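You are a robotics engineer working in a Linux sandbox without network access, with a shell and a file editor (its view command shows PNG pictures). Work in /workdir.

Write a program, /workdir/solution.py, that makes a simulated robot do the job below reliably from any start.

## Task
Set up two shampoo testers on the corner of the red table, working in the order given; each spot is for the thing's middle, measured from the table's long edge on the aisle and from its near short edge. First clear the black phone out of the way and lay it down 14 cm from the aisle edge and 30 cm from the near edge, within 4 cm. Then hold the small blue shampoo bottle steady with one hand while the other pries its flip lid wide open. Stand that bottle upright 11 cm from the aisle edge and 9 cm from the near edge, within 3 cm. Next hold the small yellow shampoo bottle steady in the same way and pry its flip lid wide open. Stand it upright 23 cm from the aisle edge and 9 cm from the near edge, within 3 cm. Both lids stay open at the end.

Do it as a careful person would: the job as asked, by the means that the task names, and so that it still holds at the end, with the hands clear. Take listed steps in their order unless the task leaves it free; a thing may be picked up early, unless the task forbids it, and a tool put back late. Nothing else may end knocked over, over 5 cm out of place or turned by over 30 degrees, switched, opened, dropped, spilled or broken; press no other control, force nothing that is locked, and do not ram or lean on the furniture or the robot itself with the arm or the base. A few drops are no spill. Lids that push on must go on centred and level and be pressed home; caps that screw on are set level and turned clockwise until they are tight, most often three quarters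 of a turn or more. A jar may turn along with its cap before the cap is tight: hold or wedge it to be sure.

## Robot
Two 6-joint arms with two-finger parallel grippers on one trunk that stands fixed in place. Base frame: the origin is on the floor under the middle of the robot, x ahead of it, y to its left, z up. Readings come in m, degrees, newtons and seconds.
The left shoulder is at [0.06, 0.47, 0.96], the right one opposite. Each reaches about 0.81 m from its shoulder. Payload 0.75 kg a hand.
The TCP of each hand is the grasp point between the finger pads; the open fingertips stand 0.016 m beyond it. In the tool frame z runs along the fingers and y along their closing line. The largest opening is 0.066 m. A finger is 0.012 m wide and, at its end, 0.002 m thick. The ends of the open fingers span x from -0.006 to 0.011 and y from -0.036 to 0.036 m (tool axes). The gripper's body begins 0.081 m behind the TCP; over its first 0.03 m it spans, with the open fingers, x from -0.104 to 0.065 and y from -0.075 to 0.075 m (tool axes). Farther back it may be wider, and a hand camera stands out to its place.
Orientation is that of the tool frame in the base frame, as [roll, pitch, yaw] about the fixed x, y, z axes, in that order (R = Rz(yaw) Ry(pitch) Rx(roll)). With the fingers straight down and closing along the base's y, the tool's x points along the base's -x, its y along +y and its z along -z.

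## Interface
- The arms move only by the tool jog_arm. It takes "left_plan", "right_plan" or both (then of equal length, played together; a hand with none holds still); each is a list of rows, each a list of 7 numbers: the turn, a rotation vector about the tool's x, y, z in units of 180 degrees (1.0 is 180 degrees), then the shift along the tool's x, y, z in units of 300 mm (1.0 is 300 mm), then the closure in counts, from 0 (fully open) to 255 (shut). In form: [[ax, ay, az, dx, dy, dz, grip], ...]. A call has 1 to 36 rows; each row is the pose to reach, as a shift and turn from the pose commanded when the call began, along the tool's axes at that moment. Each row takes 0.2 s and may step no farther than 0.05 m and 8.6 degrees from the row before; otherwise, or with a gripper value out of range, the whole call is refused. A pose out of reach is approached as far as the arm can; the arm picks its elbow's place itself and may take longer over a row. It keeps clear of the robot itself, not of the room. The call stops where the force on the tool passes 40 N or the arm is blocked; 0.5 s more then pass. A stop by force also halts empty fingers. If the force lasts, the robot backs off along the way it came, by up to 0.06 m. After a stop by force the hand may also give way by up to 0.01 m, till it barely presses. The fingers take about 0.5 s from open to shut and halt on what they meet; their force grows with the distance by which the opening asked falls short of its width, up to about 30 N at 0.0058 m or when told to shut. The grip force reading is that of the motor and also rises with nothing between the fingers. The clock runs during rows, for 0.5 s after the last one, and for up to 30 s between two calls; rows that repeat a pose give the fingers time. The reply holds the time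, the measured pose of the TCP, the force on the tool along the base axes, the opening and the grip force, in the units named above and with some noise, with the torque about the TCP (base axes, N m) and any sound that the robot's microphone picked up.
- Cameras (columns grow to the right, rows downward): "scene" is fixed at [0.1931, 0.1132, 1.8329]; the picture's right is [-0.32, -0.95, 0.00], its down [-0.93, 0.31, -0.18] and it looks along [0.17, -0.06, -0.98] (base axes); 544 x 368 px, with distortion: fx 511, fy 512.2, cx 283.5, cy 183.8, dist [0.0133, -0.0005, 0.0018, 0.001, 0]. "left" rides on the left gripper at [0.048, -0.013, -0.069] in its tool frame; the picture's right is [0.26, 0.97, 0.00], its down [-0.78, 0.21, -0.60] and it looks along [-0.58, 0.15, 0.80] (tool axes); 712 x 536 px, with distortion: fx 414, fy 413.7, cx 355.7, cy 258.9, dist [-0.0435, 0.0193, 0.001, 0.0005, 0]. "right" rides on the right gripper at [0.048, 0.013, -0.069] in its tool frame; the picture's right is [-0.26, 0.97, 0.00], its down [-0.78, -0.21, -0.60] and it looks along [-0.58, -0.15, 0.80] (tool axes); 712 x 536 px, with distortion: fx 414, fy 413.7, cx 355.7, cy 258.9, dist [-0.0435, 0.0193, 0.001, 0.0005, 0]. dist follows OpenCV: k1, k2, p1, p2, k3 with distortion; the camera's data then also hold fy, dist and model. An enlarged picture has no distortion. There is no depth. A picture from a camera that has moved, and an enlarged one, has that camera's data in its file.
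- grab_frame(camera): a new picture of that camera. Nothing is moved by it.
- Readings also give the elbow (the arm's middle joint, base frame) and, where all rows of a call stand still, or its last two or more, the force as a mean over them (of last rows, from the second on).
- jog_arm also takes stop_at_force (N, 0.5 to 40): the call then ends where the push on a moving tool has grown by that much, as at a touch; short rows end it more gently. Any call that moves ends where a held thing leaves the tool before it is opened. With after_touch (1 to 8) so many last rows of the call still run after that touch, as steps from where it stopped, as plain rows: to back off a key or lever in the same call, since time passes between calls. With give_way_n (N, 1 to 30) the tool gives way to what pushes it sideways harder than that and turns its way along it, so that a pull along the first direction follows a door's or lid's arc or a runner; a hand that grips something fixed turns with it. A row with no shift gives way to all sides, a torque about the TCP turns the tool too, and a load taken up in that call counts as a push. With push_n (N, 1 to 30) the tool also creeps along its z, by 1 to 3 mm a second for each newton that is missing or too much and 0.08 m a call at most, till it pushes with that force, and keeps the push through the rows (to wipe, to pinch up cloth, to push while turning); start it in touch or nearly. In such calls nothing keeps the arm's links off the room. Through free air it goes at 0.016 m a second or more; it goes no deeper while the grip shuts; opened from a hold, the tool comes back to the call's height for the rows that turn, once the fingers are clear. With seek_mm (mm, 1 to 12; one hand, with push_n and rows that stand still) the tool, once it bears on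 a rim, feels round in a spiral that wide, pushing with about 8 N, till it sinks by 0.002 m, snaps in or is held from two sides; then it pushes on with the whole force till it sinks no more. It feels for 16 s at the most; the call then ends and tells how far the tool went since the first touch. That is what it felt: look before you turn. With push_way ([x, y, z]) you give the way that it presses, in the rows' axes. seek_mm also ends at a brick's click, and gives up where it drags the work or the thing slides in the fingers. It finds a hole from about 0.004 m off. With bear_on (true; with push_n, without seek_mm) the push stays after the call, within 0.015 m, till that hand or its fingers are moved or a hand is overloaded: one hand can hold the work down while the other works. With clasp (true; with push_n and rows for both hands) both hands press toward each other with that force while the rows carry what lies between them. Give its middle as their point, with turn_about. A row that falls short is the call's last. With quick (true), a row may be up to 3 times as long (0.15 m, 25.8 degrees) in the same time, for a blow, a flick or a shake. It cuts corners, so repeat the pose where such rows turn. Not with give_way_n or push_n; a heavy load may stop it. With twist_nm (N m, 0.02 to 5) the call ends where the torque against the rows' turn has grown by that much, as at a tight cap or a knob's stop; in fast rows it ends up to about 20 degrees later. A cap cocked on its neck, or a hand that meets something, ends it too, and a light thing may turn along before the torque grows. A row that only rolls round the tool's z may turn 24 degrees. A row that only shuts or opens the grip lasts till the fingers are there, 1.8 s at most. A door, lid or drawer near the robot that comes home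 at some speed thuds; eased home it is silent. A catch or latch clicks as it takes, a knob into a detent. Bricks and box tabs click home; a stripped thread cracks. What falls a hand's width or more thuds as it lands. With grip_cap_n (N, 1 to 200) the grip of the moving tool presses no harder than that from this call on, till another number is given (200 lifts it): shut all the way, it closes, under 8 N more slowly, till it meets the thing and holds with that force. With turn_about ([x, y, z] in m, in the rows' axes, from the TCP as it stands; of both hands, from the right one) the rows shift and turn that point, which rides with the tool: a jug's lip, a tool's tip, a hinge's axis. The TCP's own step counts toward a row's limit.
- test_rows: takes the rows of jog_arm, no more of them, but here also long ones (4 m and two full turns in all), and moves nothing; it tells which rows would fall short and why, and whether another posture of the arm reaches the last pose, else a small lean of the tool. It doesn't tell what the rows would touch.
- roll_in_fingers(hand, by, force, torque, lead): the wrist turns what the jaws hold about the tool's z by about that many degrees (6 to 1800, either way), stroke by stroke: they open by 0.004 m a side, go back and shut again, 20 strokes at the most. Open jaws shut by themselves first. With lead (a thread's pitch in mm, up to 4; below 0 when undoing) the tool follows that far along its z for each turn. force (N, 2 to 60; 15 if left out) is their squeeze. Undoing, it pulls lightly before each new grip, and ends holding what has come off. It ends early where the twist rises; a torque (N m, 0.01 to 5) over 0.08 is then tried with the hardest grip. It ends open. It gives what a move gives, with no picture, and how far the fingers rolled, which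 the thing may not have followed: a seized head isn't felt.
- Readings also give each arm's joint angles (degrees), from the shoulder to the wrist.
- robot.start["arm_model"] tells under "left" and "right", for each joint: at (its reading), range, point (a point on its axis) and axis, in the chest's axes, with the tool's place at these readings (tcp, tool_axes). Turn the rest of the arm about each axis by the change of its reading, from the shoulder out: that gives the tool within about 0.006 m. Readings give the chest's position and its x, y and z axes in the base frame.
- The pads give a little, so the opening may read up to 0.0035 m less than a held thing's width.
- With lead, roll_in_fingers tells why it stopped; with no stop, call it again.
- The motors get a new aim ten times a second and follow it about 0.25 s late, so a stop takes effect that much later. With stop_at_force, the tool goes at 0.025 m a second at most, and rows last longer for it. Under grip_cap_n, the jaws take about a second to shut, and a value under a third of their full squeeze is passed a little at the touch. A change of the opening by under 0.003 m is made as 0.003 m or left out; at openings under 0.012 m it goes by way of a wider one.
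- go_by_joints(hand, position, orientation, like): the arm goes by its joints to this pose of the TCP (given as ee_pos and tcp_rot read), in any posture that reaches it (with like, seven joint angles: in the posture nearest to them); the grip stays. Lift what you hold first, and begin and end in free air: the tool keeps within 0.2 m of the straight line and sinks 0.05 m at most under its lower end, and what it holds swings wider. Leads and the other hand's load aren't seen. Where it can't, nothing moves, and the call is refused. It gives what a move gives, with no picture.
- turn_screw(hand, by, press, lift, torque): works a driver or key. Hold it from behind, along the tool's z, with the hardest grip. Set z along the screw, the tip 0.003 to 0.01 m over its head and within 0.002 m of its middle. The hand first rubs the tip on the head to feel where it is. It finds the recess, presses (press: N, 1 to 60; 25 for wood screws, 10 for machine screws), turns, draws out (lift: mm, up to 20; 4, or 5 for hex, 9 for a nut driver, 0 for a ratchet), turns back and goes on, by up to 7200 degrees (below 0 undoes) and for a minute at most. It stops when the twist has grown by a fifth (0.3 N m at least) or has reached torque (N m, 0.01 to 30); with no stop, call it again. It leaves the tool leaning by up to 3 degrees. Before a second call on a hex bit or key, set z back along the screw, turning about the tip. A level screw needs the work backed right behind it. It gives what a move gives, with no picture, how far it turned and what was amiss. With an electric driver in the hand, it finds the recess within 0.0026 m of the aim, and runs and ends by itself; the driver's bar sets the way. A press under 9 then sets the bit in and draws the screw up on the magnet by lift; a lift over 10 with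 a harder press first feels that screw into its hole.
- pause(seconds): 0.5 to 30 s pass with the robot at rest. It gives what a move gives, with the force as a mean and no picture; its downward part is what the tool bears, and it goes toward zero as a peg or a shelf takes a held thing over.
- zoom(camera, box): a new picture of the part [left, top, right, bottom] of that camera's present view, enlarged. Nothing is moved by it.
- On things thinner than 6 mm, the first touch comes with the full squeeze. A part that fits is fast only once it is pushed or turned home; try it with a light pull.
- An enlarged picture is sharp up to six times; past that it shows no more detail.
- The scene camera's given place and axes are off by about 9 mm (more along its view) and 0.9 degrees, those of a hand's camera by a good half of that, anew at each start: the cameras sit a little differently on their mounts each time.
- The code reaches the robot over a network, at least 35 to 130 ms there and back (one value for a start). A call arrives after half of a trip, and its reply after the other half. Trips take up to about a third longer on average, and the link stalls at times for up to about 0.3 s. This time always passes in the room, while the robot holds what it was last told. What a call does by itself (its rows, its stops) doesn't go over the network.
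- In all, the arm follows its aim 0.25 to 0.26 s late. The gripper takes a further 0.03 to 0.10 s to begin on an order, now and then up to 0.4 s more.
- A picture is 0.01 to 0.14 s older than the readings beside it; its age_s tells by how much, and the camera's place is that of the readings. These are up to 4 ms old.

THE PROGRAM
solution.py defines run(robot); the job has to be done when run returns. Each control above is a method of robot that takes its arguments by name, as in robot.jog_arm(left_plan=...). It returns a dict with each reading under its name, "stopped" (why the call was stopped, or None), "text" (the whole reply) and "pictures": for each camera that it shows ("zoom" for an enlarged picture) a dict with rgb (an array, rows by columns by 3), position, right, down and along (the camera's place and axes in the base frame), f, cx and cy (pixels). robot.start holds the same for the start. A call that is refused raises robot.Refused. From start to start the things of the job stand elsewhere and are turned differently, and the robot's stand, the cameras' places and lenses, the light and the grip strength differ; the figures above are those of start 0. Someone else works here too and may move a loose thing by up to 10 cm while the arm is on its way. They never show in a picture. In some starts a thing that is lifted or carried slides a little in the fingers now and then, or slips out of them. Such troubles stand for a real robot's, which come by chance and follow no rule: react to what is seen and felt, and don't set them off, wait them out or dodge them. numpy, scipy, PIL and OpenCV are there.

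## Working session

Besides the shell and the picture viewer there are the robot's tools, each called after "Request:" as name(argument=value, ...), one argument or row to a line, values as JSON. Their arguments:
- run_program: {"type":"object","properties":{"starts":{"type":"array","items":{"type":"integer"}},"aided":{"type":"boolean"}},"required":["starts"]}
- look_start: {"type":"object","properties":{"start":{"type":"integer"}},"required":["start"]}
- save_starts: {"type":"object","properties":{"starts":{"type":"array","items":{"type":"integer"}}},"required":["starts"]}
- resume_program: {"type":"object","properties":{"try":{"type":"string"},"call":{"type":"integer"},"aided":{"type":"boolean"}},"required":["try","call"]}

Start 0 reads:
clock: 0.0
left_ee_pos: [0.3618, 0.2998, 1.0689]
left_tcp_rot: [179.7, -0.4, 179.9]
left_contact_force: [-0.6, -0.1, 1.7]
left_torque: [0.02, 0.06, 0.0]
left_grip_width: 0.066
left_grasp_force: 0.0
left_joint angles: [29.4, -2.1, 0.0, 90.8, -0.1, 91.9, 29.3]
left_elbow: [0.1019, 0.446, 1.2621]
right_ee_pos: [0.2802, -0.0754, 1.0679]
right_tcp_rot: [-179.4, -0.2, 179.9]
right_contact_force: [-1.1, -1.0, 0.5]
right_torque: [-0.05, -0.01, 0.01]
right_grip_width: 0.066
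right_grasp_force: 0.1
right_joint angles: [60.9, 19.8, 0.0, 61.5, -0.1, 99.3, 60.9]
right_elbow: [0.1369, -0.3321, 1.2221]
chest position: [0.0002, 0.0, 0.96]
chest axes: [[1.0, -0.0002, 0.0], [0.0002, 1.0, 0.0], [0.0, 0.0, 1.0]]
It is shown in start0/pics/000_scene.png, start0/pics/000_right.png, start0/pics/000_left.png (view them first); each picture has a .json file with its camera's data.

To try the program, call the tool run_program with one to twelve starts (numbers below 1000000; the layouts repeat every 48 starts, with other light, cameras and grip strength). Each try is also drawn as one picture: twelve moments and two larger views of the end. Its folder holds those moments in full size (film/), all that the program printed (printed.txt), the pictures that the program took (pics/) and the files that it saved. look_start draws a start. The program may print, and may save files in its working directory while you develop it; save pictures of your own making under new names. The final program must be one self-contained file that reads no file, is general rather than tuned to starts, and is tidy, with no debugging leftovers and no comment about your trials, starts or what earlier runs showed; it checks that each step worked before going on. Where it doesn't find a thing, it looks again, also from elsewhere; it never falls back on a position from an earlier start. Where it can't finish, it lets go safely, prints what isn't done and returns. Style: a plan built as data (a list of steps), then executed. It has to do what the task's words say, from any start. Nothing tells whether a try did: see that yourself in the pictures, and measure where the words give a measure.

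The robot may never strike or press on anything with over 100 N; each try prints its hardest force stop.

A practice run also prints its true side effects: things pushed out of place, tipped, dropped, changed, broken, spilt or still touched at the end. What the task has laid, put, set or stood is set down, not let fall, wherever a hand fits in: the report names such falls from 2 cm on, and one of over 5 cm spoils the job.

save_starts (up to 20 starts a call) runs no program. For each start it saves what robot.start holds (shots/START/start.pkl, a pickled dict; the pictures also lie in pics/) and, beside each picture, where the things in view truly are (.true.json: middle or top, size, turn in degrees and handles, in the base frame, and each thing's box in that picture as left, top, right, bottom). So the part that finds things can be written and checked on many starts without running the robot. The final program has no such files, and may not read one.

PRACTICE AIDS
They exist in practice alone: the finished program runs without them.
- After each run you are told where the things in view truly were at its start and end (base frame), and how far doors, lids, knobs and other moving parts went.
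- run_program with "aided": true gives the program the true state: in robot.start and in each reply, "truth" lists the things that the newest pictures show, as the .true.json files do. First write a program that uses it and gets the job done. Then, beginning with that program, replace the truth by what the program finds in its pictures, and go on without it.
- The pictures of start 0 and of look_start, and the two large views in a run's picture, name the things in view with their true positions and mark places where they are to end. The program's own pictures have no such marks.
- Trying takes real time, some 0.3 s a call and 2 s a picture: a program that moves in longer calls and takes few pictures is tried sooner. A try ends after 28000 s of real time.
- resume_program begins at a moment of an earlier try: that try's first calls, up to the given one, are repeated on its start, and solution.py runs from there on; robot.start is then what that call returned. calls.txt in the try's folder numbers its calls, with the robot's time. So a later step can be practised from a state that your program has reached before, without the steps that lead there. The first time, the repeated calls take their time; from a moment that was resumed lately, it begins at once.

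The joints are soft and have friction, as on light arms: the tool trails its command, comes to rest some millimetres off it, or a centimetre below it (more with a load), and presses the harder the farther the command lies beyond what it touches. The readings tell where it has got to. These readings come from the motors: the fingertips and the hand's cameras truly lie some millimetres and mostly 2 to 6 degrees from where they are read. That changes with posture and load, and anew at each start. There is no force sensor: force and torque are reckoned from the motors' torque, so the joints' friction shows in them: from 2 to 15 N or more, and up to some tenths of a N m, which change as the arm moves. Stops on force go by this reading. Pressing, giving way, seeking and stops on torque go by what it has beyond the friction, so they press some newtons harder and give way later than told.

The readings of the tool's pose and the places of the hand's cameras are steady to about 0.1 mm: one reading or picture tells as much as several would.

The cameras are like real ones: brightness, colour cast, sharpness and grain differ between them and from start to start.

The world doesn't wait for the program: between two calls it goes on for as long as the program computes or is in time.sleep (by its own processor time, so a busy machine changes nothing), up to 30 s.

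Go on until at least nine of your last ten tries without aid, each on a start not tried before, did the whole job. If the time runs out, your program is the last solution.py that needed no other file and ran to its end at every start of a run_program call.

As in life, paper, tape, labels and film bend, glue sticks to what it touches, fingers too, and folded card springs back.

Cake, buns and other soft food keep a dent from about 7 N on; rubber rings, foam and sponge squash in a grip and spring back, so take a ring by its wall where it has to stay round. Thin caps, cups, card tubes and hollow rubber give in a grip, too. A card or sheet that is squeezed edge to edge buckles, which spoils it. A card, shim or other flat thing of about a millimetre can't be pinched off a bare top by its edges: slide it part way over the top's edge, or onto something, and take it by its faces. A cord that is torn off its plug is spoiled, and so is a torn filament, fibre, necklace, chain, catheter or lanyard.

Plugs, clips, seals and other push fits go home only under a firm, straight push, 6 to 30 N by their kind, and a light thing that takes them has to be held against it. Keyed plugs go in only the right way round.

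```bash
cd /workdir; ls -laR . | head -50; cat start0/pics/*.json; nproc; free -g; python3 --version; pip list 2>/dev/null
```

```text
.:
total 16
drwxr-xr-x  4 agent agent 4096 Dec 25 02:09 .
drwxr-xr-x 22 root  root  4096 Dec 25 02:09 ..
drwxr-xr-x  2 agent agent 4096 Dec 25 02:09 pics
drwxr-xr-x  3 agent agent 4096 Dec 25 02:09 start0

./pics:
total 8
drwxr-xr-x 2 agent agent 4096 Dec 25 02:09 .
drwxr-xr-x 4 agent agent 4096 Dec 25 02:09 ..

./start0:
total 12
drwxr-xr-x 3 agent agent 4096 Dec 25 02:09 .
drwxr-xr-x 4 agent agent 4096 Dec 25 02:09 ..
drwxr-xr-x 2 agent agent 4096 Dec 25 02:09 pics

./start0/pics:
total 1380
drwxr-xr-x 2 agent agent   4096 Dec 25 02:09 .
drwxr-xr-x 3 agent agent   4096 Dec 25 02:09 ..
-rw-r--r-- 1 agent agent    275 Jan  1  1970 000_left.json
-rw-r--r-- 1 agent agent 594143 Jan  1  1970 000_left.png
-rw-r--r-- 1 agent agent    278 Jan  1  1970 000_right.json
-rw-r--r-- 1 agent agent 499454 Jan  1  1970 000_right.png
-rw-r--r-- 1 agent agent    273 Jan  1  1970 000_scene.json
-rw-r--r-- 1 agent agent 291876 Jan  1  1970 000_scene.png
{"position": [0.3142, 0.2882, 1.1388], "right": [-0.2552, 0.9669, 0.0072], "down": [0.7801, 0.2015, 0.5924], "along": [0.5713, 0.1568, -0.8056], "f": 414.0, "cx": 355.7, "cy": 258.9, "fy": 413.7, "dist": [-0.0435, 0.0193, 0.001, 0.0005, 0], "model": "radial", "age_s": 0.035}{"position": [0.2333, -0.0617, 1.1368], "right": [0.2564, 0.9665, -0.0107], "down": [0.7774, -0.1996, 0.5966], "along": [0.5745, -0.1613, -0.8025], "f": 414.0, "cx": 355.7, "cy": 258.9, "fy": 413.7, "dist": [-0.0435, 0.0193, 0.001, 0.0005, 0], "model": "radial", "age_s": 0.041}{"position": [0.1931, 0.1132, 1.8329], "right": [-0.3194, -0.9476, 0.0], "down": [-0.9319, 0.314, -0.1815], "along": [0.172, -0.058, -0.9834], "f": 511.0, "cx": 283.5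, "cy": 183.8, "fy": 512.2, "dist": [0.0133, -0.0005, 0.0018, 0.001, 0], "model": "radial", "age_s": 0.074}2
               total        used        free      shared  buff/cache   available
Mem:               3           0           3           0           0           3
Swap:              0           0           0
Python 3.13.15
```

View /workdir/start0/pics/000_scene.png

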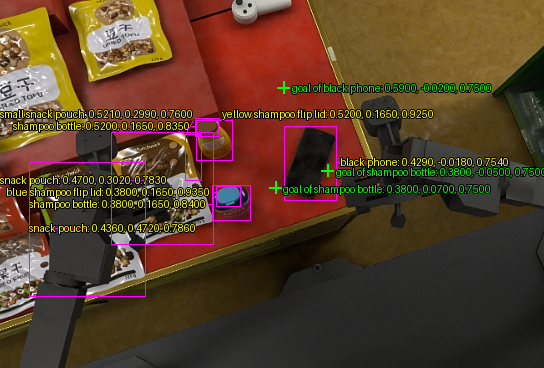

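View /workdir/start0/pics/000_right.png

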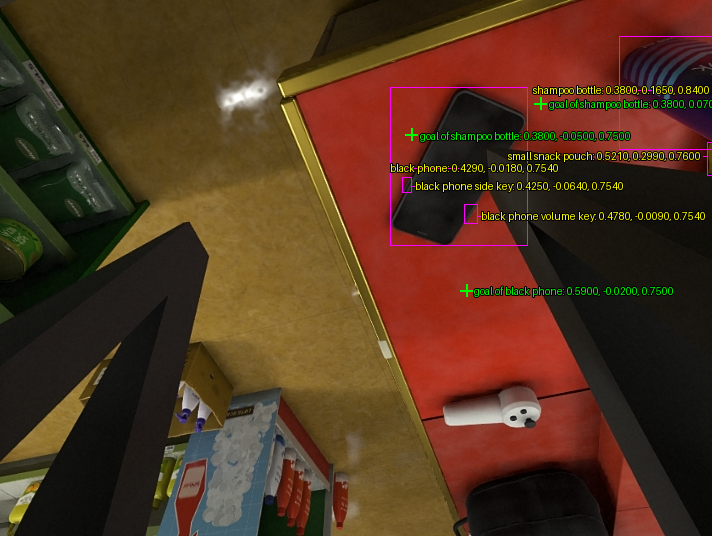

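View /workdir/start0/pics/000_left.png

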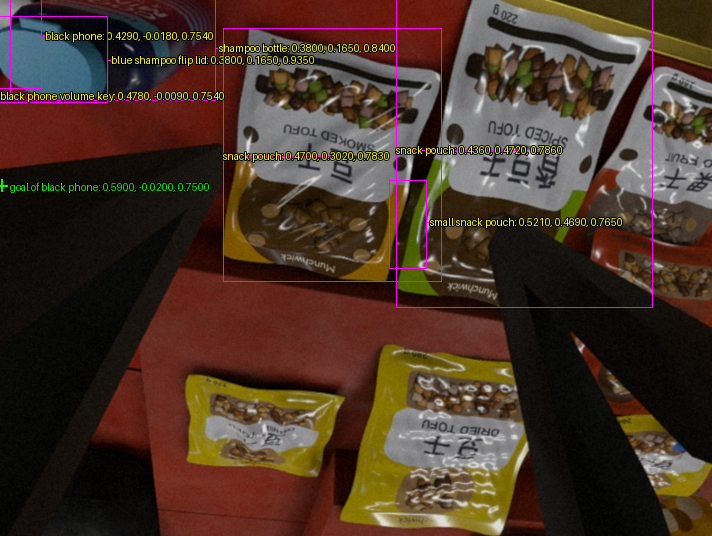

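Request:
save_starts(
  starts=[0,1,2,3,4,5,6,7,8,9,10,11,12,13,14,15,16,17,18,19],
)

```text
shots/0: start.pkl, pics/000_scene.true.json, pics/000_right.true.json, pics/000_left.true.json
shots/1: start.pkl, pics/000_scene.true.json, pics/000_right.true.json, pics/000_left.true.json
shots/2: start.pkl, pics/000_scene.true.json, pics/000_right.true.json, pics/000_left.true.json
shots/3: start.pkl, pics/000_scene.true.json, pics/000_right.true.json, pics/000_left.true.json
shots/4: start.pkl, pics/000_scene.true.json, pics/000_right.true.json, pics/000_left.true.json
shots/5: start.pkl, pics/000_scene.true.json, pics/000_right.true.json, pics/000_left.true.json
shots/6: start.pkl, pics/000_scene.true.json, pics/000_right.true.json, pics/000_left.true.json
shots/7: start.pkl, pics/000_scene.true.json, pics/000_right.true.json, pics/000_left.true.json
shots/8: start.pkl, pics/000_scene.true.json, pics/000_right.true.json, pics/000_left.true.json
shots/9: start.pkl, pics/000_scene.true.json, pics/000_right.true.json, pics/000_left.true.json
shots/10: start.pkl, pics/000_scene.true.json, pics/000_right.true.json, pics/000_left.true.json
shots/11: start.pkl, pics/000_scene.true.json, pics/000_right.true.json, pics/000_left.true.json
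shots/12: start.pkl, pics/000_scene.true.json, pics/000_right.true.json, pics/000_left.true.json
shots/13: start.pkl, pics/000_scene.true.json, pics/000_right.true.json, pics/000_left.true.json
shots/14: start.pkl, pics/000_scene.true.json, pics/000_right.true.json, pics/000_left.true.json
shots/15: start.pkl, pics/000_scene.true.json, pics/000_right.true.json, pics/000_left.true.json
shots/16: start.pkl, pics/000_scene.true.json, pics/000_right.true.json, pics/000_left.true.json
shots/17: start.pkl, pics/000_scene.true.json, pics/000_right.true.json, pics/000_left.true.json
shots/18: start.pkl, pics/000_scene.true.json, pics/000_right.true.json, pics/000_left.true.json
shots/19: start.pkl, pics/000_scene.true.json, pics/000_right.true.json, pics/000_left.true.json
```

Request:
look_start(
  start=1,
)

```text
clock: 0.0
left_ee_pos: [0.3024, 0.2892, 1.0984]
left_tcp_rot: [179.8, -0.4, 180.0]
left_contact_force: [0.0, 0.3, -0.4]
left_torque: [-0.03, -0.02, 0.0]
left_grip_width: 0.0659
left_grasp_force: 0.1
left_joint angles: [36.7, -10.2, 0.0, 94.0, 0.1, 96.7, 36.6]
left_elbow: [0.0651, 0.4671, 1.2661]
right_ee_pos: [0.2893, -0.0188, 1.0665]
right_tcp_rot: [-179.2, -0.4, -179.9]
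right_contact_force: [-0.5, -0.5, -1.0]
right_torque: [0.08, -0.02, 0.01]
right_grip_width: 0.0659
right_grasp_force: 0.0
right_joint angles: [63.1, 36.7, 0.0, 33.6, 0.0, 110.6, 62.9]
right_elbow: [0.1628, -0.268, 1.1651]
chest position: [-0.0001, 0.0, 0.9598]
chest axes: [[1.0, 0.0, 0.0], [0.0, 1.0, 0.0], [0.0, 0.0, 1.0]]
pictures: runs/002_start1/pics/000_scene.png, runs/002_start1/pics/000_right.png, runs/002_start1/pics/000_left.png
```

```bash
cd /workdir; cat shots/0/pics/000_scene.true.json; echo; cat shots/0/pics/000_right.true.json; echo; python3 -c "
import pickle
d=pickle.load(open('shots/0/start.pkl','rb'))
for k,v in d.items():
    if k=='pictures':
        for c,p in v.items(): print(c,{a:(b if a!='rgb' else b.shape) for a,b in p.items()})
    else: print(k,':',v)
"; ls shots/0/pics; python3 -c "import numpy,scipy,cv2,PIL;print(numpy.__version__,scipy.__version__,cv2.__version__,PIL.__version__)"; python3 -c "import matplotlib" ; python3 -c "import sklearn"; python3 -c "import torch"; which gcc g++
```

```text
{"time_s": 0.0, "things": [{"name": "black phone", "centre": [0.429, -0.018, 0.754], "size": [0.074, 0.154, 0.009], "yaw": -129.0, "tilt": 0, "foot_top_z": [0.75, 0.759], "box": [284, 126, 336, 200]}, {"name": "red table front corner", "top": [0.58, 0.01, 0.75], "size": [0.22, 0.48], "yaw": -90.0}, {"name": "shampoo bottle", "centre": [0.38, 0.165, 0.84], "size": [0.07, 0.04, 0.18], "yaw": -90.0, "tilt": 0, "foot_top_z": [0.75, 0.93], "box": [212, 185, 250, 220]}, {"name": "blue shampoo flip lid", "centre": [0.38, 0.165, 0.935], "handles": [[0.364, 0.165, 0.937]], "moves": "turns", "axis": [0.0, 1.0, 0.0], "pivot": [0.395, 0.165, 0.93], "now": -0.0, "shut_open": [0.0, 150.0], "box": [216, 186, 240, 206]}, {"name": "shampoo bottle", "centre": [0.52,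 0.165, 0.835], "size": [0.066, 0.04, 0.17], "yaw": -90.0, "tilt": 0, "foot_top_z": [0.75, 0.92], "box": [196, 120, 232, 160]}, {"name": "yellow shampoo flip lid", "centre": [0.52, 0.165, 0.925], "handles": [[0.504, 0.165, 0.927]], "moves": "turns", "axis": [0.0, 1.0, 0.0], "pivot": [0.535, 0.165, 0.92], "now": -0.0, "shut_open": [0.0, 150.0], "box": [195, 118, 218, 136]}, {"name": "snack pouch", "centre": [0.47, 0.302, 0.783], "size": [0.163, 0.201, 0.032], "yaw": -90.0, "tilt": 15, "foot_top_z": [0.742, 0.824], "box": [111, 132, 213, 244]}, {"name": "snack pouch", "centre": [0.436, 0.472, 0.786], "size": [0.157, 0.265, 0.032], "yaw": -89.0, "tilt": 12, "foot_top_z": [0.741, 0.83], "box": [29, 162, 145, 296]}, {"name": "black phone side key", "centre": [0.425, -0.064, 0.754], "handles": [[0.425, -0.065, 0.754]], "moves": "slides", "axis": [0.63, 0.78, 0.0], "now": -0.0, "shut_open": [0.0, 0.001]}, {"name": "small snack pouch", "centre": [0.521, 0.299, 0.76], "size": [0.155, 0.11, 0.021], "yaw": -90.0, "tilt": 0, "foot_top_z": [0.75, 0.771], "box": [185, 134, 201, 180]}, {"name": "black phone volume key", "centre": [0.478, -0.009, 0.754], "handles": [[0.479, -0.008, 0.754]], "moves": "slides", "axis": [-0.63, -0.78, 0.0], "now": -0.0, "shut_open": [0.0, 0.001]}, {"name": "small snack pouch", "centre": [0.521, 0.469, 0.765], "size": [0.155, 0.11, 0.03], "yaw": -90.0, "tilt": 0, "foot_top_z": [0.75, 0.78]}]}
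{"time_s": 0.0, "things": [{"name": "black phone", "centre": [0.429, -0.018, 0.754], "size": [0.074, 0.154, 0.009], "yaw": -129.0, "tilt": 0, "foot_top_z": [0.75, 0.759], "box": [390, 87, 527, 245]}, {"name": "red table front corner", "top": [0.58, 0.01, 0.75], "size": [0.22, 0.48], "yaw": -90.0}, {"name": "shampoo bottle", "centre": [0.38, 0.165, 0.84], "size": [0.07, 0.04, 0.18], "yaw": -90.0, "tilt": 0, "foot_top_z": [0.75, 0.93], "box": [619, 36, 726, 149]}, {"name": "blue shampoo flip lid", "centre": [0.38, 0.165, 0.935], "handles": [[0.364, 0.165, 0.937]], "moves": "turns", "axis": [0.0, 1.0, 0.0], "pivot": [0.395, 0.165, 0.93], "now": -0.0, "shut_open": [0.0, 150.0]}, {"name": "shampoo bottle", "centre": [0.52, 0.165, 0.835], "size": [0.066, 0.04, 0.17], "yaw": -90.0, "tilt": 0, "foot_top_z": [0.75, 0.92]}, {"name": "yellow shampoo flip lid", "centre": [0.52, 0.165, 0.925], "handles": [[0.504, 0.165, 0.927]], "moves": "turns", "axis": [0.0, 1.0, 0.0], "pivot": [0.535, 0.165, 0.92], "now": -0.0, "shut_open": [0.0, 150.0]}, {"name": "snack pouch", "centre": [0.47, 0.302, 0.783], "size": [0.163, 0.201, 0.032], "yaw": -90.0, "tilt": 15, "foot_top_z": [0.742, 0.824]}, {"name": "snack pouch", "centre": [0.436, 0.472, 0.786], "size": [0.157, 0.265, 0.032], "yaw": -89.0, "tilt": 12, "foot_top_z": [0.741, 0.83]}, {"name": "black phone side key", "centre": [0.425, -0.064, 0.754], "handles": [[0.425, -0.065, 0.754]], "moves": "slides", "axis": [0.63, 0.78, 0.0], "now": -0.0, "shut_open": [0.0, 0.001], "box": [402, 177, 411, 192]}, {"name": "small snack pouch", "centre": [0.521, 0.299, 0.76], "size": [0.155, 0.11, 0.021], "yaw": -90.0, "tilt": 0, "foot_top_z": [0.75, 0.771], "box": [707, 142, 726, 175]}, {"name": "black phone volume key", "centre": [0.478, -0.009, 0.754], "handles":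 [[0.479, -0.008, 0.754]], "moves": "slides", "axis": [-0.63, -0.78, 0.0], "now": -0.0, "shut_open": [0.0, 0.001], "box": [464, 204, 477, 223]}, {"name": "small snack pouch", "centre": [0.521, 0.469, 0.765], "size": [0.155, 0.11, 0.03], "yaw": -90.0, "tilt": 0, "foot_top_z": [0.75, 0.78]}]}
stopped : None
text : clock: 0.0
left_ee_pos: [0.3618, 0.2998, 1.0689]
left_tcp_rot: [179.7, -0.4, 179.9]
left_contact_force: [-0.6, -0.1, 1.7]
left_torque: [0.02, 0.06, 0.0]
left_grip_width: 0.066
left_grasp_force: 0.0
left_joint angles: [29.4, -2.1, 0.0, 90.8, -0.1, 91.9, 29.3]
left_elbow: [0.1019, 0.446, 1.2621]
right_ee_pos: [0.2802, -0.0754, 1.0679]
right_tcp_rot: [-179.4, -0.2, 179.9]
right_contact_force: [-1.1, -1.0, 0.5]
right_torque: [-0.05, -0.01, 0.01]
right_grip_width: 0.066
right_grasp_force: 0.1
right_joint angles: [60.9, 19.8, 0.0, 61.5, -0.1, 99.3, 60.9]
right_elbow: [0.1369, -0.3321, 1.2221]
chest position: [0.0002, 0.0, 0.96]
chest axes: [[1.0, -0.0002, 0.0], [0.0002, 1.0, 0.0], [0.0, 0.0, 1.0]]
clock : 0.0
left_ee_pos : [0.3618, 0.2998, 1.0689]
left_tcp_rot : [179.7, -0.4, 179.9]
left_contact_force : [-0.6, -0.1, 1.7]
left_torque : [0.02, 0.06, 0.0]
left_grip_width : 0.066
left_grasp_force : 0.0
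left_joint angles : [29.4, -2.1, 0.0, 90.8, -0.1, 91.9, 29.3]
left_elbow : [0.1019, 0.446, 1.2621]
right_ee_pos : [0.2802, -0.0754, 1.0679]
right_tcp_rot : [-179.4, -0.2, 179.9]
right_contact_force : [-1.1, -1.0, 0.5]
right_torque : [-0.05, -0.01, 0.01]
right_grip_width : 0.066
right_grasp_force : 0.1
right_joint angles : [60.9, 19.8, 0.0, 61.5, -0.1, 99.3, 60.9]
right_elbow : [0.1369, -0.3321, 1.2221]
chest position : [0.0002, 0.0, 0.96]
chest axes : [[1.0, -0.0002, 0.0], [0.0002, 1.0, 0.0], [0.0, 0.0, 1.0]]
scene {'position': array([0.1931, 0.1132, 1.8329]), 'right': array([-0.3194, -0.9476,  0.    ]), 'down': array([-0.9319,  0.314 , -0.1815]), 'along': array([ 0.172 , -0.058 , -0.9834]), 'f': 511.0, 'cx': 283.5, 'cy': 183.8, 'fy': 512.2, 'dist': array([ 0.0133, -0.0005,  0.0018,  0.001 ,  0.    ]), 'model': 'radial', 'age_s': 0.074, 'rgb': (368, 544, 3)}
right {'position': array([ 0.2333, -0.0617,  1.1368]), 'right': array([ 0.2564,  0.9665, -0.0107]), 'down': array([ 0.7774, -0.1996,  0.5966]), 'along': array([ 0.5745, -0.1613, -0.8025]), 'f': 414.0, 'cx': 355.7, 'cy': 258.9, 'fy': 413.7, 'dist': array([-0.0435,  0.0193,  0.001 ,  0.0005,  0.    ]), 'model': 'radial', 'age_s': 0.041, 'rgb': (536, 712, 3)}
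left {'position': array([0.3142, 0.2882, 1.1388]), 'right': array([-0.2552,  0.9669,  0.0072]), 'down': array([0.7801, 0.2015, 0.5924]), 'along': array([ 0.5713,  0.1568, -0.8056]), 'f': 414.0, 'cx': 355.7, 'cy': 258.9, 'fy': 413.7, 'dist': array([-0.0435,  0.0193,  0.001 ,  0.0005,  0.    ]), 'model': 'radial', 'age_s': 0.035, 'rgb': (536, 712, 3)}
arm_model : {'left': {'at': [29.43, -2.12, 0.0, 90.84, -0.06, 91.87, 29.32], 'range': [[-175.0, 175.0], [-104.0, 70.0], [0.0, 0.0], [2.0, 178.0], [-175.0, 175.0], [-105.0, 126.0], [-175.0, 175.0]], 'point': [[0.06, 0.47, -0.048], [0.06, 0.47, 0.0], [0.06, 0.47, 0.0], [0.1021, 0.4462, 0.302], [0.2763, 0.348, 0.3065], [0.3634, 0.2988, 0.3087], [0.3625, 0.2994, 0.204]], 'axis': [[0.0, 0.0, -1.0], [0.4914, 0.8709, 0.0], [0.0, 0.0, 0.0], [0.4914, 0.8709, 0.0], [-0.8707, 0.4913, -0.0224], [0.4914, 0.8709, 0.0011], [0.0084, -0.006, 0.9999]], 'slides': [False, False, False, False, False, False, False], 'tcp': [0.3617, 0.3, 0.109], 'tool_axes': [[-1.0, 0.0011, 0.0076], [0.0011, 1.0, 0.0059], [-0.0076, 0.0059, -1.0]]}, 'right': {'at': [60.89, 19.75, 0.0, 61.53, -0.08, 99.32, 60.88], 'range': [[-175.0, 175.0], [-104.0, 70.0], [0.0, 0.0], [2.0, 178.0], [-175.0, 175.0], [-105.0, 126.0], [-175.0, 175.0]], 'point': [[0.06, -0.47, -0.0481], [0.06, -0.47, 0.0], [0.06, -0.47, 0.0], [0.1366, -0.3324, 0.2622], [0.2328, -0.1597, 0.2925], [0.2808, -0.0734, 0.3077], [0.2804, -0.0744, 0.2029]], 'axis': [[0.0, 0.0, 1.0], [-0.8737, 0.4865, 0.0], [0.0, 0.0, 0.0], [-0.8737, 0.4865, 0.0], [0.4808, 0.8636, 0.1515], [-0.8736, 0.4866, -0.0014], [-0.0039, -0.0099, -0.9999]], 'slides': [False, False, False, False, False, False, False], 'tcp': [0.2801, -0.0753, 0.1079], 'tool_axes': [[-1.0, 0.0009, 0.0031], [0.0008, 1.0, -0.0099], [-0.0031, -0.0099, -0.9999]]}}
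000_left.json
000_left.png
000_left.true.json
000_right.json
000_right.png
000_right.true.json
000_scene.json
000_scene.png
000_scene.true.json
2.3.5 1.16.1 4.12.0 12.3.0Traceback (most recent call last):
  File "<string>", line 1, in <module>
    import matplotlib
ModuleNotFoundError: No module named 'matplotlib'
Traceback (most recent call last):
  File "<string>", line 1, in <module>
    import sklearn
ModuleNotFoundError: No module named 'sklearn'
Traceback (most recent call last):
  File "<string>", line 1, in <module>
    import torch
ModuleNotFoundError: No module named 'torch'
which: no gcc in (/usr/local/sbin:/usr/local/bin:/usr/sbin:/usr/bin:/sbin:/bin)
which: no g++ in (/usr/local/sbin:/usr/local/bin:/usr/sbin:/usr/bin:/sbin:/bin)
```

View /workdir/runs/002_start1/pics/000_scene.png

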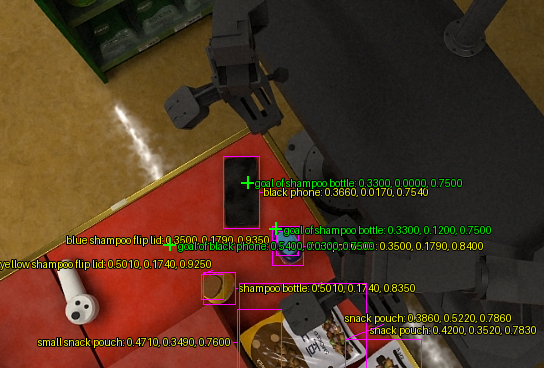

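Request:
save_starts(
  starts=[20,21,22,23,24,25,26,27,28,29,30,31,32,33,34,35,36,37,38,39],
)

```text
shots/20: start.pkl, pics/000_scene.true.json, pics/000_right.true.json, pics/000_left.true.json
shots/21: start.pkl, pics/000_scene.true.json, pics/000_right.true.json, pics/000_left.true.json
shots/22: start.pkl, pics/000_scene.true.json, pics/000_right.true.json, pics/000_left.true.json
shots/23: start.pkl, pics/000_scene.true.json, pics/000_right.true.json, pics/000_left.true.json
shots/24: start.pkl, pics/000_scene.true.json, pics/000_right.true.json, pics/000_left.true.json
shots/25: start.pkl, pics/000_scene.true.json, pics/000_right.true.json, pics/000_left.true.json
shots/26: start.pkl, pics/000_scene.true.json, pics/000_right.true.json, pics/000_left.true.json
shots/27: start.pkl, pics/000_scene.true.json, pics/000_right.true.json, pics/000_left.true.json
shots/28: start.pkl, pics/000_scene.true.json, pics/000_right.true.json, pics/000_left.true.json
shots/29: start.pkl, pics/000_scene.true.json, pics/000_right.true.json, pics/000_left.true.json
shots/30: start.pkl, pics/000_scene.true.json, pics/000_right.true.json, pics/000_left.true.json
shots/31: start.pkl, pics/000_scene.true.json, pics/000_right.true.json, pics/000_left.true.json
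shots/32: start.pkl, pics/000_scene.true.json, pics/000_right.true.json, pics/000_left.true.json
shots/33: start.pkl, pics/000_scene.true.json, pics/000_right.true.json, pics/000_left.true.json
shots/34: start.pkl, pics/000_scene.true.json, pics/000_right.true.json, pics/000_left.true.json
shots/35: start.pkl, pics/000_scene.true.json, pics/000_right.true.json, pics/000_left.true.json
shots/36: start.pkl, pics/000_scene.true.json, pics/000_right.true.json, pics/000_left.true.json
shots/37: start.pkl, pics/000_scene.true.json, pics/000_right.true.json, pics/000_left.true.json
shots/38: start.pkl, pics/000_scene.true.json, pics/000_right.true.json, pics/000_left.true.json
shots/39: start.pkl, pics/000_scene.true.json, pics/000_right.true.json, pics/000_left.true.json
```

Request:
save_starts(
  starts=[40,41,42,43,44,45,46,47,48,49,50,51,52,53,54,55,56,57,58,59],
)

```text
shots/40: start.pkl, pics/000_scene.true.json, pics/000_right.true.json, pics/000_left.true.json
shots/41: start.pkl, pics/000_scene.true.json, pics/000_right.true.json, pics/000_left.true.json
shots/42: start.pkl, pics/000_scene.true.json, pics/000_right.true.json, pics/000_left.true.json
shots/43: start.pkl, pics/000_scene.true.json, pics/000_right.true.json, pics/000_left.true.json
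shots/44: start.pkl, pics/000_scene.true.json, pics/000_right.true.json, pics/000_left.true.json
shots/45: start.pkl, pics/000_scene.true.json, pics/000_right.true.json, pics/000_left.true.json
shots/46: start.pkl, pics/000_scene.true.json, pics/000_right.true.json, pics/000_left.true.json
shots/47: start.pkl, pics/000_scene.true.json, pics/000_right.true.json, pics/000_left.true.json
shots/48: start.pkl, pics/000_scene.true.json, pics/000_right.true.json, pics/000_left.true.json
shots/49: start.pkl, pics/000_scene.true.json, pics/000_right.true.json, pics/000_left.true.json
shots/50: start.pkl, pics/000_scene.true.json, pics/000_right.true.json, pics/000_left.true.json
shots/51: start.pkl, pics/000_scene.true.json, pics/000_right.true.json, pics/000_left.true.json
shots/52: start.pkl, pics/000_scene.true.json, pics/000_right.true.json, pics/000_left.true.json
shots/53: start.pkl, pics/000_scene.true.json, pics/000_right.true.json, pics/000_left.true.json
shots/54: start.pkl, pics/000_scene.true.json, pics/000_right.true.json, pics/000_left.true.json
shots/55: start.pkl, pics/000_scene.true.json, pics/000_right.true.json, pics/000_left.true.json
shots/56: start.pkl, pics/000_scene.true.json, pics/000_right.true.json, pics/000_left.true.json
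shots/57: start.pkl, pics/000_scene.true.json, pics/000_right.true.json, pics/000_left.true.json
shots/58: start.pkl, pics/000_scene.true.json, pics/000_right.true.json, pics/000_left.true.json
shots/59: start.pkl, pics/000_scene.true.json, pics/000_right.true.json, pics/000_left.true.json
```

```bash
cd /workdir; mkdir -p dev; cat > dev/summ.py <<'E'
import json,pickle,numpy as np
for s in range(60):
    th={}
    for c in ['scene','left','right']:
        for t in json.load(open(f'shots/{s}/pics/000_{c}.true.json'))['things']:
            n=t['name']
            if n=='shampoo bottle': n='blue' if t['size'][2]>0.175 else 'yellow'
            if n in('snack pouch','small snack pouch'): n=n+str(t['size'])
            th[n]=t
    d=pickle.load(open(f'shots/{s}/start.pkl','rb'))
    T=th['red table front corner']
    f=lambda n:(th[n]['centre'][:2],th[n]['yaw']) if n in th else None
    sc=d['pictures']['scene']
    print(s,'T',T['top'],T['yaw'],'ph',f('black phone'),'B',f('blue'),'Y',f('yellow'),'cam',sc['position'].round(2),round(sc['f']),'L',np.round(d['left_ee_pos'],2),'R',np.round(d['right_ee_pos'],2))
    if s<3 or s==5: print({k:v['size'] for k,v in th.items() if 'size' in v})
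E
python3 dev/summ.py
```

```text
0 T [0.58, 0.01, 0.75] -90.0 ph ([0.429, -0.018], -129.0) B ([0.38, 0.165], -90.0) Y ([0.52, 0.165], -90.0) cam [0.19 0.11 1.83] 511 L [0.36 0.3  1.07] R [ 0.28 -0.08  1.07]
{'black phone': [0.074, 0.154, 0.009], 'red table front corner': [0.22, 0.48], 'blue': [0.07, 0.04, 0.18], 'yellow': [0.066, 0.04, 0.17], 'snack pouch[0.163, 0.201, 0.032]': [0.163, 0.201, 0.032], 'snack pouch[0.157, 0.265, 0.032]': [0.157, 0.265, 0.032], 'small snack pouch[0.155, 0.11, 0.021]': [0.155, 0.11, 0.021], 'small snack pouch[0.155, 0.11, 0.03]': [0.155, 0.11, 0.03]}
1 T [0.53, 0.06, 0.75] -90.0 ph ([0.366, 0.017], -29.0) B ([0.35, 0.179], -90.0) Y ([0.501, 0.174], 31.0) cam [0.4  0.26 1.84] 511 L [0.3  0.29 1.1 ] R [ 0.29 -0.02  1.07]
{'black phone': [0.074, 0.154, 0.009], 'red table front corner': [0.22, 0.48], 'blue': [0.07, 0.04, 0.18], 'yellow': [0.066, 0.04, 0.17], 'snack pouch[0.163, 0.201, 0.032]': [0.163, 0.201, 0.032], 'small snack pouch[0.155, 0.11, 0.021]': [0.155, 0.11, 0.021], 'snack pouch[0.157, 0.265, 0.032]': [0.157, 0.265, 0.032], 'small snack pouch[0.155, 0.11, 0.03]': [0.155, 0.11, 0.03]}
2 T [0.58, -0.04, 0.75] -90.0 ph ([0.491, -0.146], -86.0) B ([0.466, 0.044], -90.0) Y ([0.547, 0.062], 44.0) cam [ 0.54 -0.09  1.84] 418 L [0.27 0.11 1.07] R [ 0.28 -0.09  1.07]
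{'black phone': [0.074, 0.154, 0.009], 'red table front corner': [0.22, 0.48], 'blue': [0.07, 0.04, 0.18], 'yellow': [0.066, 0.04, 0.17], 'snack pouch[0.163, 0.201, 0.032]': [0.163, 0.201, 0.032], 'small snack pouch[0.155, 0.11, 0.021]': [0.155, 0.11, 0.021]}
3 T [0.53, 0.06, 0.75] -90.0 ph ([0.452, -0.013], -104.0) B ([0.291, 0.075], -90.0) Y ([0.406, 0.171], 17.0) cam [0.59 0.24 1.83] 511 L [0.3  0.19 1.09] R [ 0.29 -0.05  1.07]
4 T [0.53, 0.01, 0.75] -90.0 ph ([0.413, -0.047], 98.0) B ([0.285, 0.096], -90.0) Y ([0.437, 0.128], -117.0) cam [0.69 0.12 1.82] 390 L [0.3  0.19 1.12] R [ 0.28 -0.07  1.07]
5 T [0.53, 0.01, 0.75] -90.0 ph ([0.353, 0.016], -96.0) B ([0.285, 0.119], -90.0) Y ([0.418, 0.122], 60.0) cam [0.41 0.18 1.89] 511 L [0.35 0.3  1.1 ] R [ 0.28 -0.08  1.07]
{'black phone': [0.074, 0.154, 0.009], 'red table front corner': [0.22, 0.48], 'blue': [0.07, 0.04, 0.18], 'yellow': [0.066, 0.04, 0.17], 'snack pouch[0.163, 0.201, 0.032]': [0.163, 0.201, 0.032], 'snack pouch[0.157, 0.265, 0.032]': [0.157, 0.265, 0.032], 'small snack pouch[0.155, 0.11, 0.021]': [0.155, 0.11, 0.021], 'small snack pouch[0.155, 0.11, 0.03]': [0.155, 0.11, 0.03]}
6 T [0.58, 0.06, 0.75] -90.0 ph ([0.451, 0.016], -35.0) B ([0.34, 0.119], -90.0) Y ([0.524, 0.179], -138.0) cam [ 0.74 -0.08  1.8 ] 338 L [0.35 0.23 1.07] R [ 0.28 -0.06  1.1 ]
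7 T [0.58, 0.01, 0.75] -90.0 ph ([0.442, -0.046], -162.0) B ([0.337, 0.07], -90.0) Y ([0.524, 0.105], 163.0) cam [ 0.7  -0.34  2.14] 511 L [0.31 0.17 1.07] R [ 0.29 -0.05  1.07]
8 T [0.53, 0.01, 0.75] -90.0 ph ([0.372, -0.015], 153.0) B ([0.379, 0.123], -90.0) Y ([0.489, 0.12], -43.0) cam [0.63 0.26 1.8 ] 511 L [0.3 0.2 1.1] R [ 0.29 -0.03  1.07]
9 T [0.53, 0.01, 0.75] -90.0 ph ([0.456, -0.006], 81.0) B ([0.415, 0.089], -90.0) Y ([0.588, 0.098], 178.0) cam [ 0.8  -0.27  2.1 ] 511 L [0.36 0.22 1.07] R [ 0.28 -0.09  1.11]
10 T [0.53, 0.01, 0.75] -90.0 ph ([0.386, -0.032], -132.0) B ([0.365, 0.117], -90.0) Y ([0.55, 0.107], -28.0) cam [0.36 0.11 1.84] 511 L [0.31 0.17 1.11] R [ 0.28 -0.09  1.07]
11 T [0.53, 0.06, 0.75] -90.0 ph ([0.442, 0.037], 108.0) B ([0.315, 0.136], -90.0) Y ([0.448, 0.17], 95.0) cam [0.53 0.04 2.2 ] 486 L [0.28 0.21 1.13] R [ 0.29 -0.04  1.07]
12 T [0.53, -0.04, 0.75] -90.0 ph ([0.444, -0.09], -131.0) B ([0.397, 0.045], -90.0) Y ([0.479, 0.08], 19.0) cam [ 0.72 -0.09  1.8 ] 358 L [0.31 0.18 1.12] R [ 0.28 -0.07  1.07]
13 T [0.53, -0.04, 0.75] -90.0 ph ([0.366, -0.1], -138.0) B ([0.339, 0.066], -90.0) Y ([0.451, 0.058], 150.0) cam [ 0.44 -0.27  1.81] 511 L [0.27 0.12 1.1 ] R [ 0.27 -0.1   1.07]
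14 T [0.58, 0.06, 0.75] -90.0 ph ([0.524, 0.122], -94.0) B ([0.381, 0.179], -90.0) Y ([0.52, 0.215], -90.0) cam [ 0.71 -0.08  1.8 ] 354 L [0.32 0.26 1.12] R [ 0.29 -0.04  1.07]
15 T [0.53, -0.04, 0.75] -90.0 ph ([0.376, -0.101], 176.0) B ([0.346, 0.056], -90.0) Y ([0.406, 0.032], 86.0) cam [ 0.65 -0.14  1.8 ] 334 L [0.27 0.1  1.07] R [ 0.32 -0.16  1.07]
16 T [0.53, 0.01, 0.75] -90.0 ph ([0.43, -0.046], 55.0) B ([0.328, 0.105], -90.0) Y ([0.423, 0.125], -64.0) cam [0.56 0.   1.84] 347 L [0.31 0.17 1.07] R [ 0.28 -0.06  1.07]
17 T [0.58, 0.01, 0.75] -90.0 ph ([0.432, -0.048], 34.0) B ([0.394, 0.127], -90.0) Y ([0.507, 0.125], 76.0) cam [ 0.67 -0.29  2.14] 511 L [0.35 0.23 1.07] R [ 0.29 -0.04  1.07]
18 T [0.53, 0.06, 0.75] -90.0 ph ([0.455, 0.062], -115.0) B ([0.302, 0.126], -90.0) Y ([0.47, 0.199], -90.0) cam [0.48 0.2  1.86] 511 L [0.32 0.27 1.09] R [ 0.29 -0.01  1.07]
19 T [0.53, 0.01, 0.75] -90.0 ph ([0.372, -0.009], -50.0) B ([0.315, 0.129], -90.0) Y ([0.491, 0.123], -66.0) cam [0.28 0.14 1.85] 511 L [0.36 0.22 1.07] R [ 0.28 -0.08  1.07]
20 T [0.53, 0.06, 0.75] -90.0 ph ([0.335, 0.017], -37.0) B ([0.41, 0.177], -90.0) Y ([0.5, 0.175], 120.0) cam [0.73 0.27 1.79] 511 L [0.31 0.29 1.09] R [ 0.28 -0.06  1.07]
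21 T [0.58, 0.06, 0.75] -90.0 ph ([0.393, 0.026], 133.0) B ([0.413, 0.155], -90.0) Y ([0.55, 0.171], 6.0) cam [ 0.59 -0.18  1.8 ] 425 L [0.31 0.28 1.1 ] R [ 0.29 -0.02  1.07]
22 T [0.53, -0.04, 0.75] -90.0 ph ([0.35, -0.058], 70.0) B ([0.305, 0.051], -90.0) Y ([0.534, 0.063], -179.0) cam [ 0.7  -0.16  1.8 ] 334 L [0.27 0.1  1.07] R [ 0.27 -0.11  1.07]
23 T [0.58, -0.04, 0.75] -90.0 ph ([0.38, -0.088], 177.0) B ([0.47, -0.03], -90.0) Y ([0.512, 0.061], 164.0) cam [0.41 0.08 1.84] 511 L [0.26 0.12 1.1 ] R [ 0.27 -0.11  1.07]
24 T [0.58, 0.01, 0.75] -90.0 ph ([0.394, -0.023], -59.0) B ([0.406, 0.117], -90.0) Y ([0.53, 0.105], -6.0) cam [0.4  0.09 1.85] 511 L [0.29 0.2  1.12] R [ 0.28 -0.06  1.07]
25 T [0.53, 0.01, 0.75] -90.0 ph ([0.359, -0.007], -31.0) B ([0.33, 0.162], -90.0) Y ([0.47, 0.162], -90.0) cam [0.3  0.2  1.86] 511 L [0.31 0.28 1.13] R [ 0.29 -0.02  1.07]
26 T [0.53, 0.01, 0.75] -90.0 ph ([0.456, -0.047], -143.0) B ([0.289, 0.127], -90.0) Y ([0.473, 0.113], 139.0) cam [0.27 0.01 1.86] 479 L [0.35 0.23 1.07] R [ 0.28 -0.08  1.07]
27 T [0.53, 0.01, 0.75] -90.0 ph ([0.403, -0.086], -99.0) B ([0.378, 0.084], -90.0) Y ([0.5, 0.126], -35.0) cam [0.32 0.26 1.82] 511 L [0.34 0.24 1.07] R [ 0.28 -0.07  1.07]
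28 T [0.53, 0.06, 0.75] -90.0 ph ([0.422, 0.069], -91.0) B ([0.294, 0.13], -90.0) Y ([0.411, 0.177], 52.0) cam [0.71 0.34 2.17] 511 L [0.37 0.31 1.07] R [ 0.29 -0.01  1.07]
29 T [0.53, -0.04, 0.75] -90.0 ph ([0.442, -0.084], -26.0) B ([0.292, -0.007], -90.0) Y ([0.386, 0.079], -81.0) cam [ 0.41 -0.08  1.87] 474 L [0.32 0.16 1.07] R [ 0.32 -0.16  1.09]
30 T [0.53, 0.01, 0.75] -90.0 ph ([0.37, -0.078], 78.0) B ([0.29, 0.107], -90.0) Y ([0.406, 0.098], 34.0) cam [ 0.57 -0.21  1.82] 372 L [0.3  0.18 1.1 ] R [ 0.27 -0.09  1.07]
31 T [0.53, 0.01, 0.75] -90.0 ph ([0.373, -0.067], -71.0) B ([0.37, 0.105], -90.0) Y ([0.475, 0.116], -81.0) cam [ 0.66 -0.02  1.81] 352 L [0.31 0.18 1.07] R [ 0.28 -0.06  1.07]
32 T [0.53, 0.01, 0.75] -90.0 ph ([0.368, -0.073], 77.0) B ([0.325, 0.103], -90.0) Y ([0.396, 0.112], -120.0) cam [0.57 0.02 1.84] 353 L [0.36 0.22 1.07] R [ 0.28 -0.06  1.07]
33 T [0.53, 0.01, 0.75] -90.0 ph ([0.425, -0.009], -70.0) B ([0.33, 0.165], -90.0) Y ([0.412, 0.12], 79.0) cam [ 0.59 -0.2   2.17] 511 L [0.27 0.23 1.16] R [ 0.29 -0.05  1.07]
34 T [0.53, 0.01, 0.75] -90.0 ph ([0.422, -0.042], 91.0) B ([0.392, 0.109], -90.0) Y ([0.483, 0.111], 33.0) cam [ 0.44 -0.06  1.85] 511 L [0.34 0.24 1.07] R [ 0.27 -0.09  1.07]
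35 T [0.53, 0.06, 0.75] -90.0 ph ([0.449, -0.006], -86.0) B ([0.396, 0.129], -90.0) Y ([0.483, 0.144], 4.0) cam [0.38 0.02 1.84] 511 L [0.37 0.28 1.07] R [ 0.28 -0.07  1.1 ]
36 T [0.53, 0.06, 0.75] -90.0 ph ([0.451, -0.033], -82.0) B ([0.367, 0.067], -90.0) Y ([0.474, 0.166], -126.0) cam [0.73 0.03 1.78] 352 L [0.29 0.2  1.12] R [ 0.28 -0.06  1.07]
37 T [0.53, 0.06, 0.75] -90.0 ph ([0.453, 0.033], -64.0) B ([0.328, 0.101], -90.0) Y ([0.435, 0.18], 118.0) cam [0.69 0.12 1.82] 350 L [0.32 0.31 1.14] R [ 0.29 -0.05  1.09]
38 T [0.58, 0.06, 0.75] -90.0 ph ([0.457, 0.018], 130.0) B ([0.355, 0.16], -90.0) Y ([0.499, 0.176], -164.0) cam [ 0.53 -0.    1.85] 349 L [0.29 0.2  1.14] R [ 0.29 -0.03  1.07]
39 T [0.53, 0.01, 0.75] -90.0 ph ([0.394, -0.028], 149.0) B ([0.286, 0.047], -90.0) Y ([0.415, 0.127], -128.0) cam [0.76 0.21 2.15] 511 L [0.32 0.16 1.07] R [ 0.28 -0.05  1.07]
40 T [0.58, 0.01, 0.75] -90.0 ph ([0.44, -0.011], 75.0) B ([0.338, 0.095], -90.0) Y ([0.52, 0.13], 114.0) cam [ 0.49 -0.25  1.82] 511 L [0.39 0.3  1.07] R [ 0.29 -0.04  1.07]
41 T [0.53, 0.01, 0.75] -90.0 ph ([0.428, -0.062], 131.0) B ([0.407, 0.094], -90.0) Y ([0.504, 0.12], -21.0) cam [ 0.73 -0.37  2.09] 511 L [0.31 0.17 1.07] R [ 0.28 -0.08  1.07]
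42 T [0.53, 0.06, 0.75] -90.0 ph ([0.346, 0.049], 109.0) B ([0.375, 0.162], -90.0) Y ([0.462, 0.172], 123.0) cam [0.59 0.18 1.82] 511 L [0.29 0.2  1.14] R [ 0.29 -0.04  1.07]
43 T [0.53, 0.01, 0.75] -90.0 ph ([0.425, -0.002], 75.0) B ([0.303, 0.074], -90.0) Y ([0.452, 0.117], 16.0) cam [ 0.56 -0.27  1.8 ] 417 L [0.29 0.2  1.1 ] R [ 0.28 -0.07  1.07]
44 T [0.53, -0.04, 0.75] -90.0 ph ([0.401, -0.017], -2.0) B ([0.281, 0.015], -90.0) Y ([0.47, 0.111], -90.0) cam [0.21 0.19 1.86] 511 L [0.36 0.22 1.07] R [ 0.27 -0.1   1.07]
45 T [0.53, 0.01, 0.75] -90.0 ph ([0.371, -0.029], 110.0) B ([0.407, 0.123], -90.0) Y ([0.47, 0.158], -90.0) cam [ 0.64 -0.24  1.77] 386 L [0.31 0.18 1.07] R [ 0.29 -0.04  1.07]
46 T [0.58, 0.01, 0.75] -90.0 ph ([0.417, -0.018], 60.0) B ([0.403, 0.114], -90.0) Y ([0.533, 0.128], 53.0) cam [0.34 0.12 1.84] 511 L [0.35 0.23 1.07] R [ 0.29 -0.05  1.07]
47 T [0.53, 0.01, 0.75] -90.0 ph ([0.369, -0.014], 87.0) B ([0.326, 0.098], -90.0) Y ([0.442, 0.114], 147.0) cam [0.59 0.1  1.84] 503 L [0.28 0.22 1.15] R [ 0.28 -0.09  1.07]
48 T [0.58, 0.01, 0.75] -90.0 ph ([0.429, -0.018], -129.0) B ([0.38, 0.165], -90.0) Y ([0.52, 0.165], -90.0) cam [ 0.55 -0.07  1.85] 364 L [0.32 0.27 1.12] R [ 0.29 -0.02  1.07]
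49 T [0.53, 0.06, 0.75] -90.0 ph ([0.366, 0.017], -29.0) B ([0.35, 0.179], -90.0) Y ([0.501, 0.174], 31.0) cam [0.4  0.32 1.84] 511 L [0.37 0.33 1.1 ] R [ 0.29 -0.01  1.07]
50 T [0.58, -0.04, 0.75] -90.0 ph ([0.491, -0.146], -86.0) B ([0.466, 0.044], -90.0) Y ([0.547, 0.062], 44.0) cam [ 0.79 -0.12  1.78] 358 L [0.27 0.1  1.07] R [ 0.27 -0.11  1.07]
51 T [0.53, 0.06, 0.75] -90.0 ph ([0.452, -0.013], -104.0) B ([0.291, 0.075], -90.0) Y ([0.406, 0.171], 17.0) cam [ 0.6  -0.12  1.82] 344 L [0.31 0.28 1.16] R [ 0.29 -0.05  1.07]
52 T [0.53, 0.01, 0.75] -90.0 ph ([0.413, -0.047], 98.0) B ([0.285, 0.096], -90.0) Y ([0.437, 0.128], -117.0) cam [0.59 0.09 1.86] 497 L [0.35 0.23 1.07] R [ 0.28 -0.08  1.1 ]
53 T [0.53, 0.01, 0.75] -90.0 ph ([0.353, 0.016], -95.0) B ([0.285, 0.119], -90.0) Y ([0.418, 0.122], 60.0) cam [0.48 0.07 1.87] 487 L [0.29 0.21 1.13] R [ 0.29 -0.03  1.07]
54 T [0.58, 0.06, 0.75] -90.0 ph ([0.451, 0.016], -35.0) B ([0.34, 0.119], -90.0) Y ([0.524, 0.179], -138.0) cam [0.77 0.18 1.8 ] 394 L [0.35 0.22 1.07] R [ 0.28 -0.07  1.1 ]
55 T [0.58, 0.01, 0.75] -90.0 ph ([0.442, -0.046], -162.0) B ([0.337, 0.07], -90.0) Y ([0.524, 0.105], 163.0) cam [ 0.57 -0.03  1.86] 342 L [0.31 0.17 1.07] R [ 0.28 -0.06  1.07]
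56 T [0.53, 0.01, 0.75] -90.0 ph ([0.372, -0.015], 154.0) B ([0.379, 0.123], -90.0) Y ([0.489, 0.12], -43.0) cam [0.54 0.06 1.85] 511 L [0.35 0.23 1.09] R [ 0.29 -0.04  1.07]
57 T [0.53, 0.01, 0.75] -90.0 ph ([0.456, -0.006], 81.0) B ([0.415, 0.089], -90.0) Y ([0.588, 0.098], 178.0) cam [0.5  0.15 1.84] 511 L [0.3  0.19 1.11] R [ 0.28 -0.06  1.07]
58 T [0.53, 0.01, 0.75] -90.0 ph ([0.386, -0.032], -132.0) B ([0.365, 0.117], -90.0) Y ([0.55, 0.107], -28.0) cam [0.68 0.12 1.8 ] 424 L [0.31 0.17 1.07] R [ 0.28 -0.08  1.07]
59 T [0.53, 0.06, 0.75] -90.0 ph ([0.442, 0.037], 108.0) B ([0.315, 0.136], -90.0) Y ([0.448, 0.17], 95.0) cam [0.68 0.16 1.83] 354 L [0.31 0.28 1.15] R [ 0.29 -0.02  1.07]
```

```bash
cd /workdir; cat > dev/mont.py <<'E'
import pickle,numpy as np,cv2,sys
def mont(ims,cols):
    h=max(i.shape[0] for i in ims); w=max(i.shape[1] for i in ims)
    rows=(len(ims)+cols-1)//cols
    M=np.zeros((rows*h,cols*w,3),np.uint8)
    for k,i in enumerate(ims):
        M[k//cols*h:k//cols*h+i.shape[0],k%cols*w:k%cols*w+i.shape[1]]=i
    return M
if __name__=='__main__':
  for g in range(4):
    ims=[]
    for s in range(g*12,g*12+12):
        d=pickle.load(open(f'shots/{s}/start.pkl','rb'))
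        im=d['pictures']['scene']['rgb'][:,:,::-1].copy()
        cv2.putText(im,str(s),(5,20),0,0.7,(255,255,255),2)
        ims.append(im)
    cv2.imwrite(f'dev/m{g}.png',mont(ims,3))
E
python3 dev/mont.py
```

```text
(no output)
```

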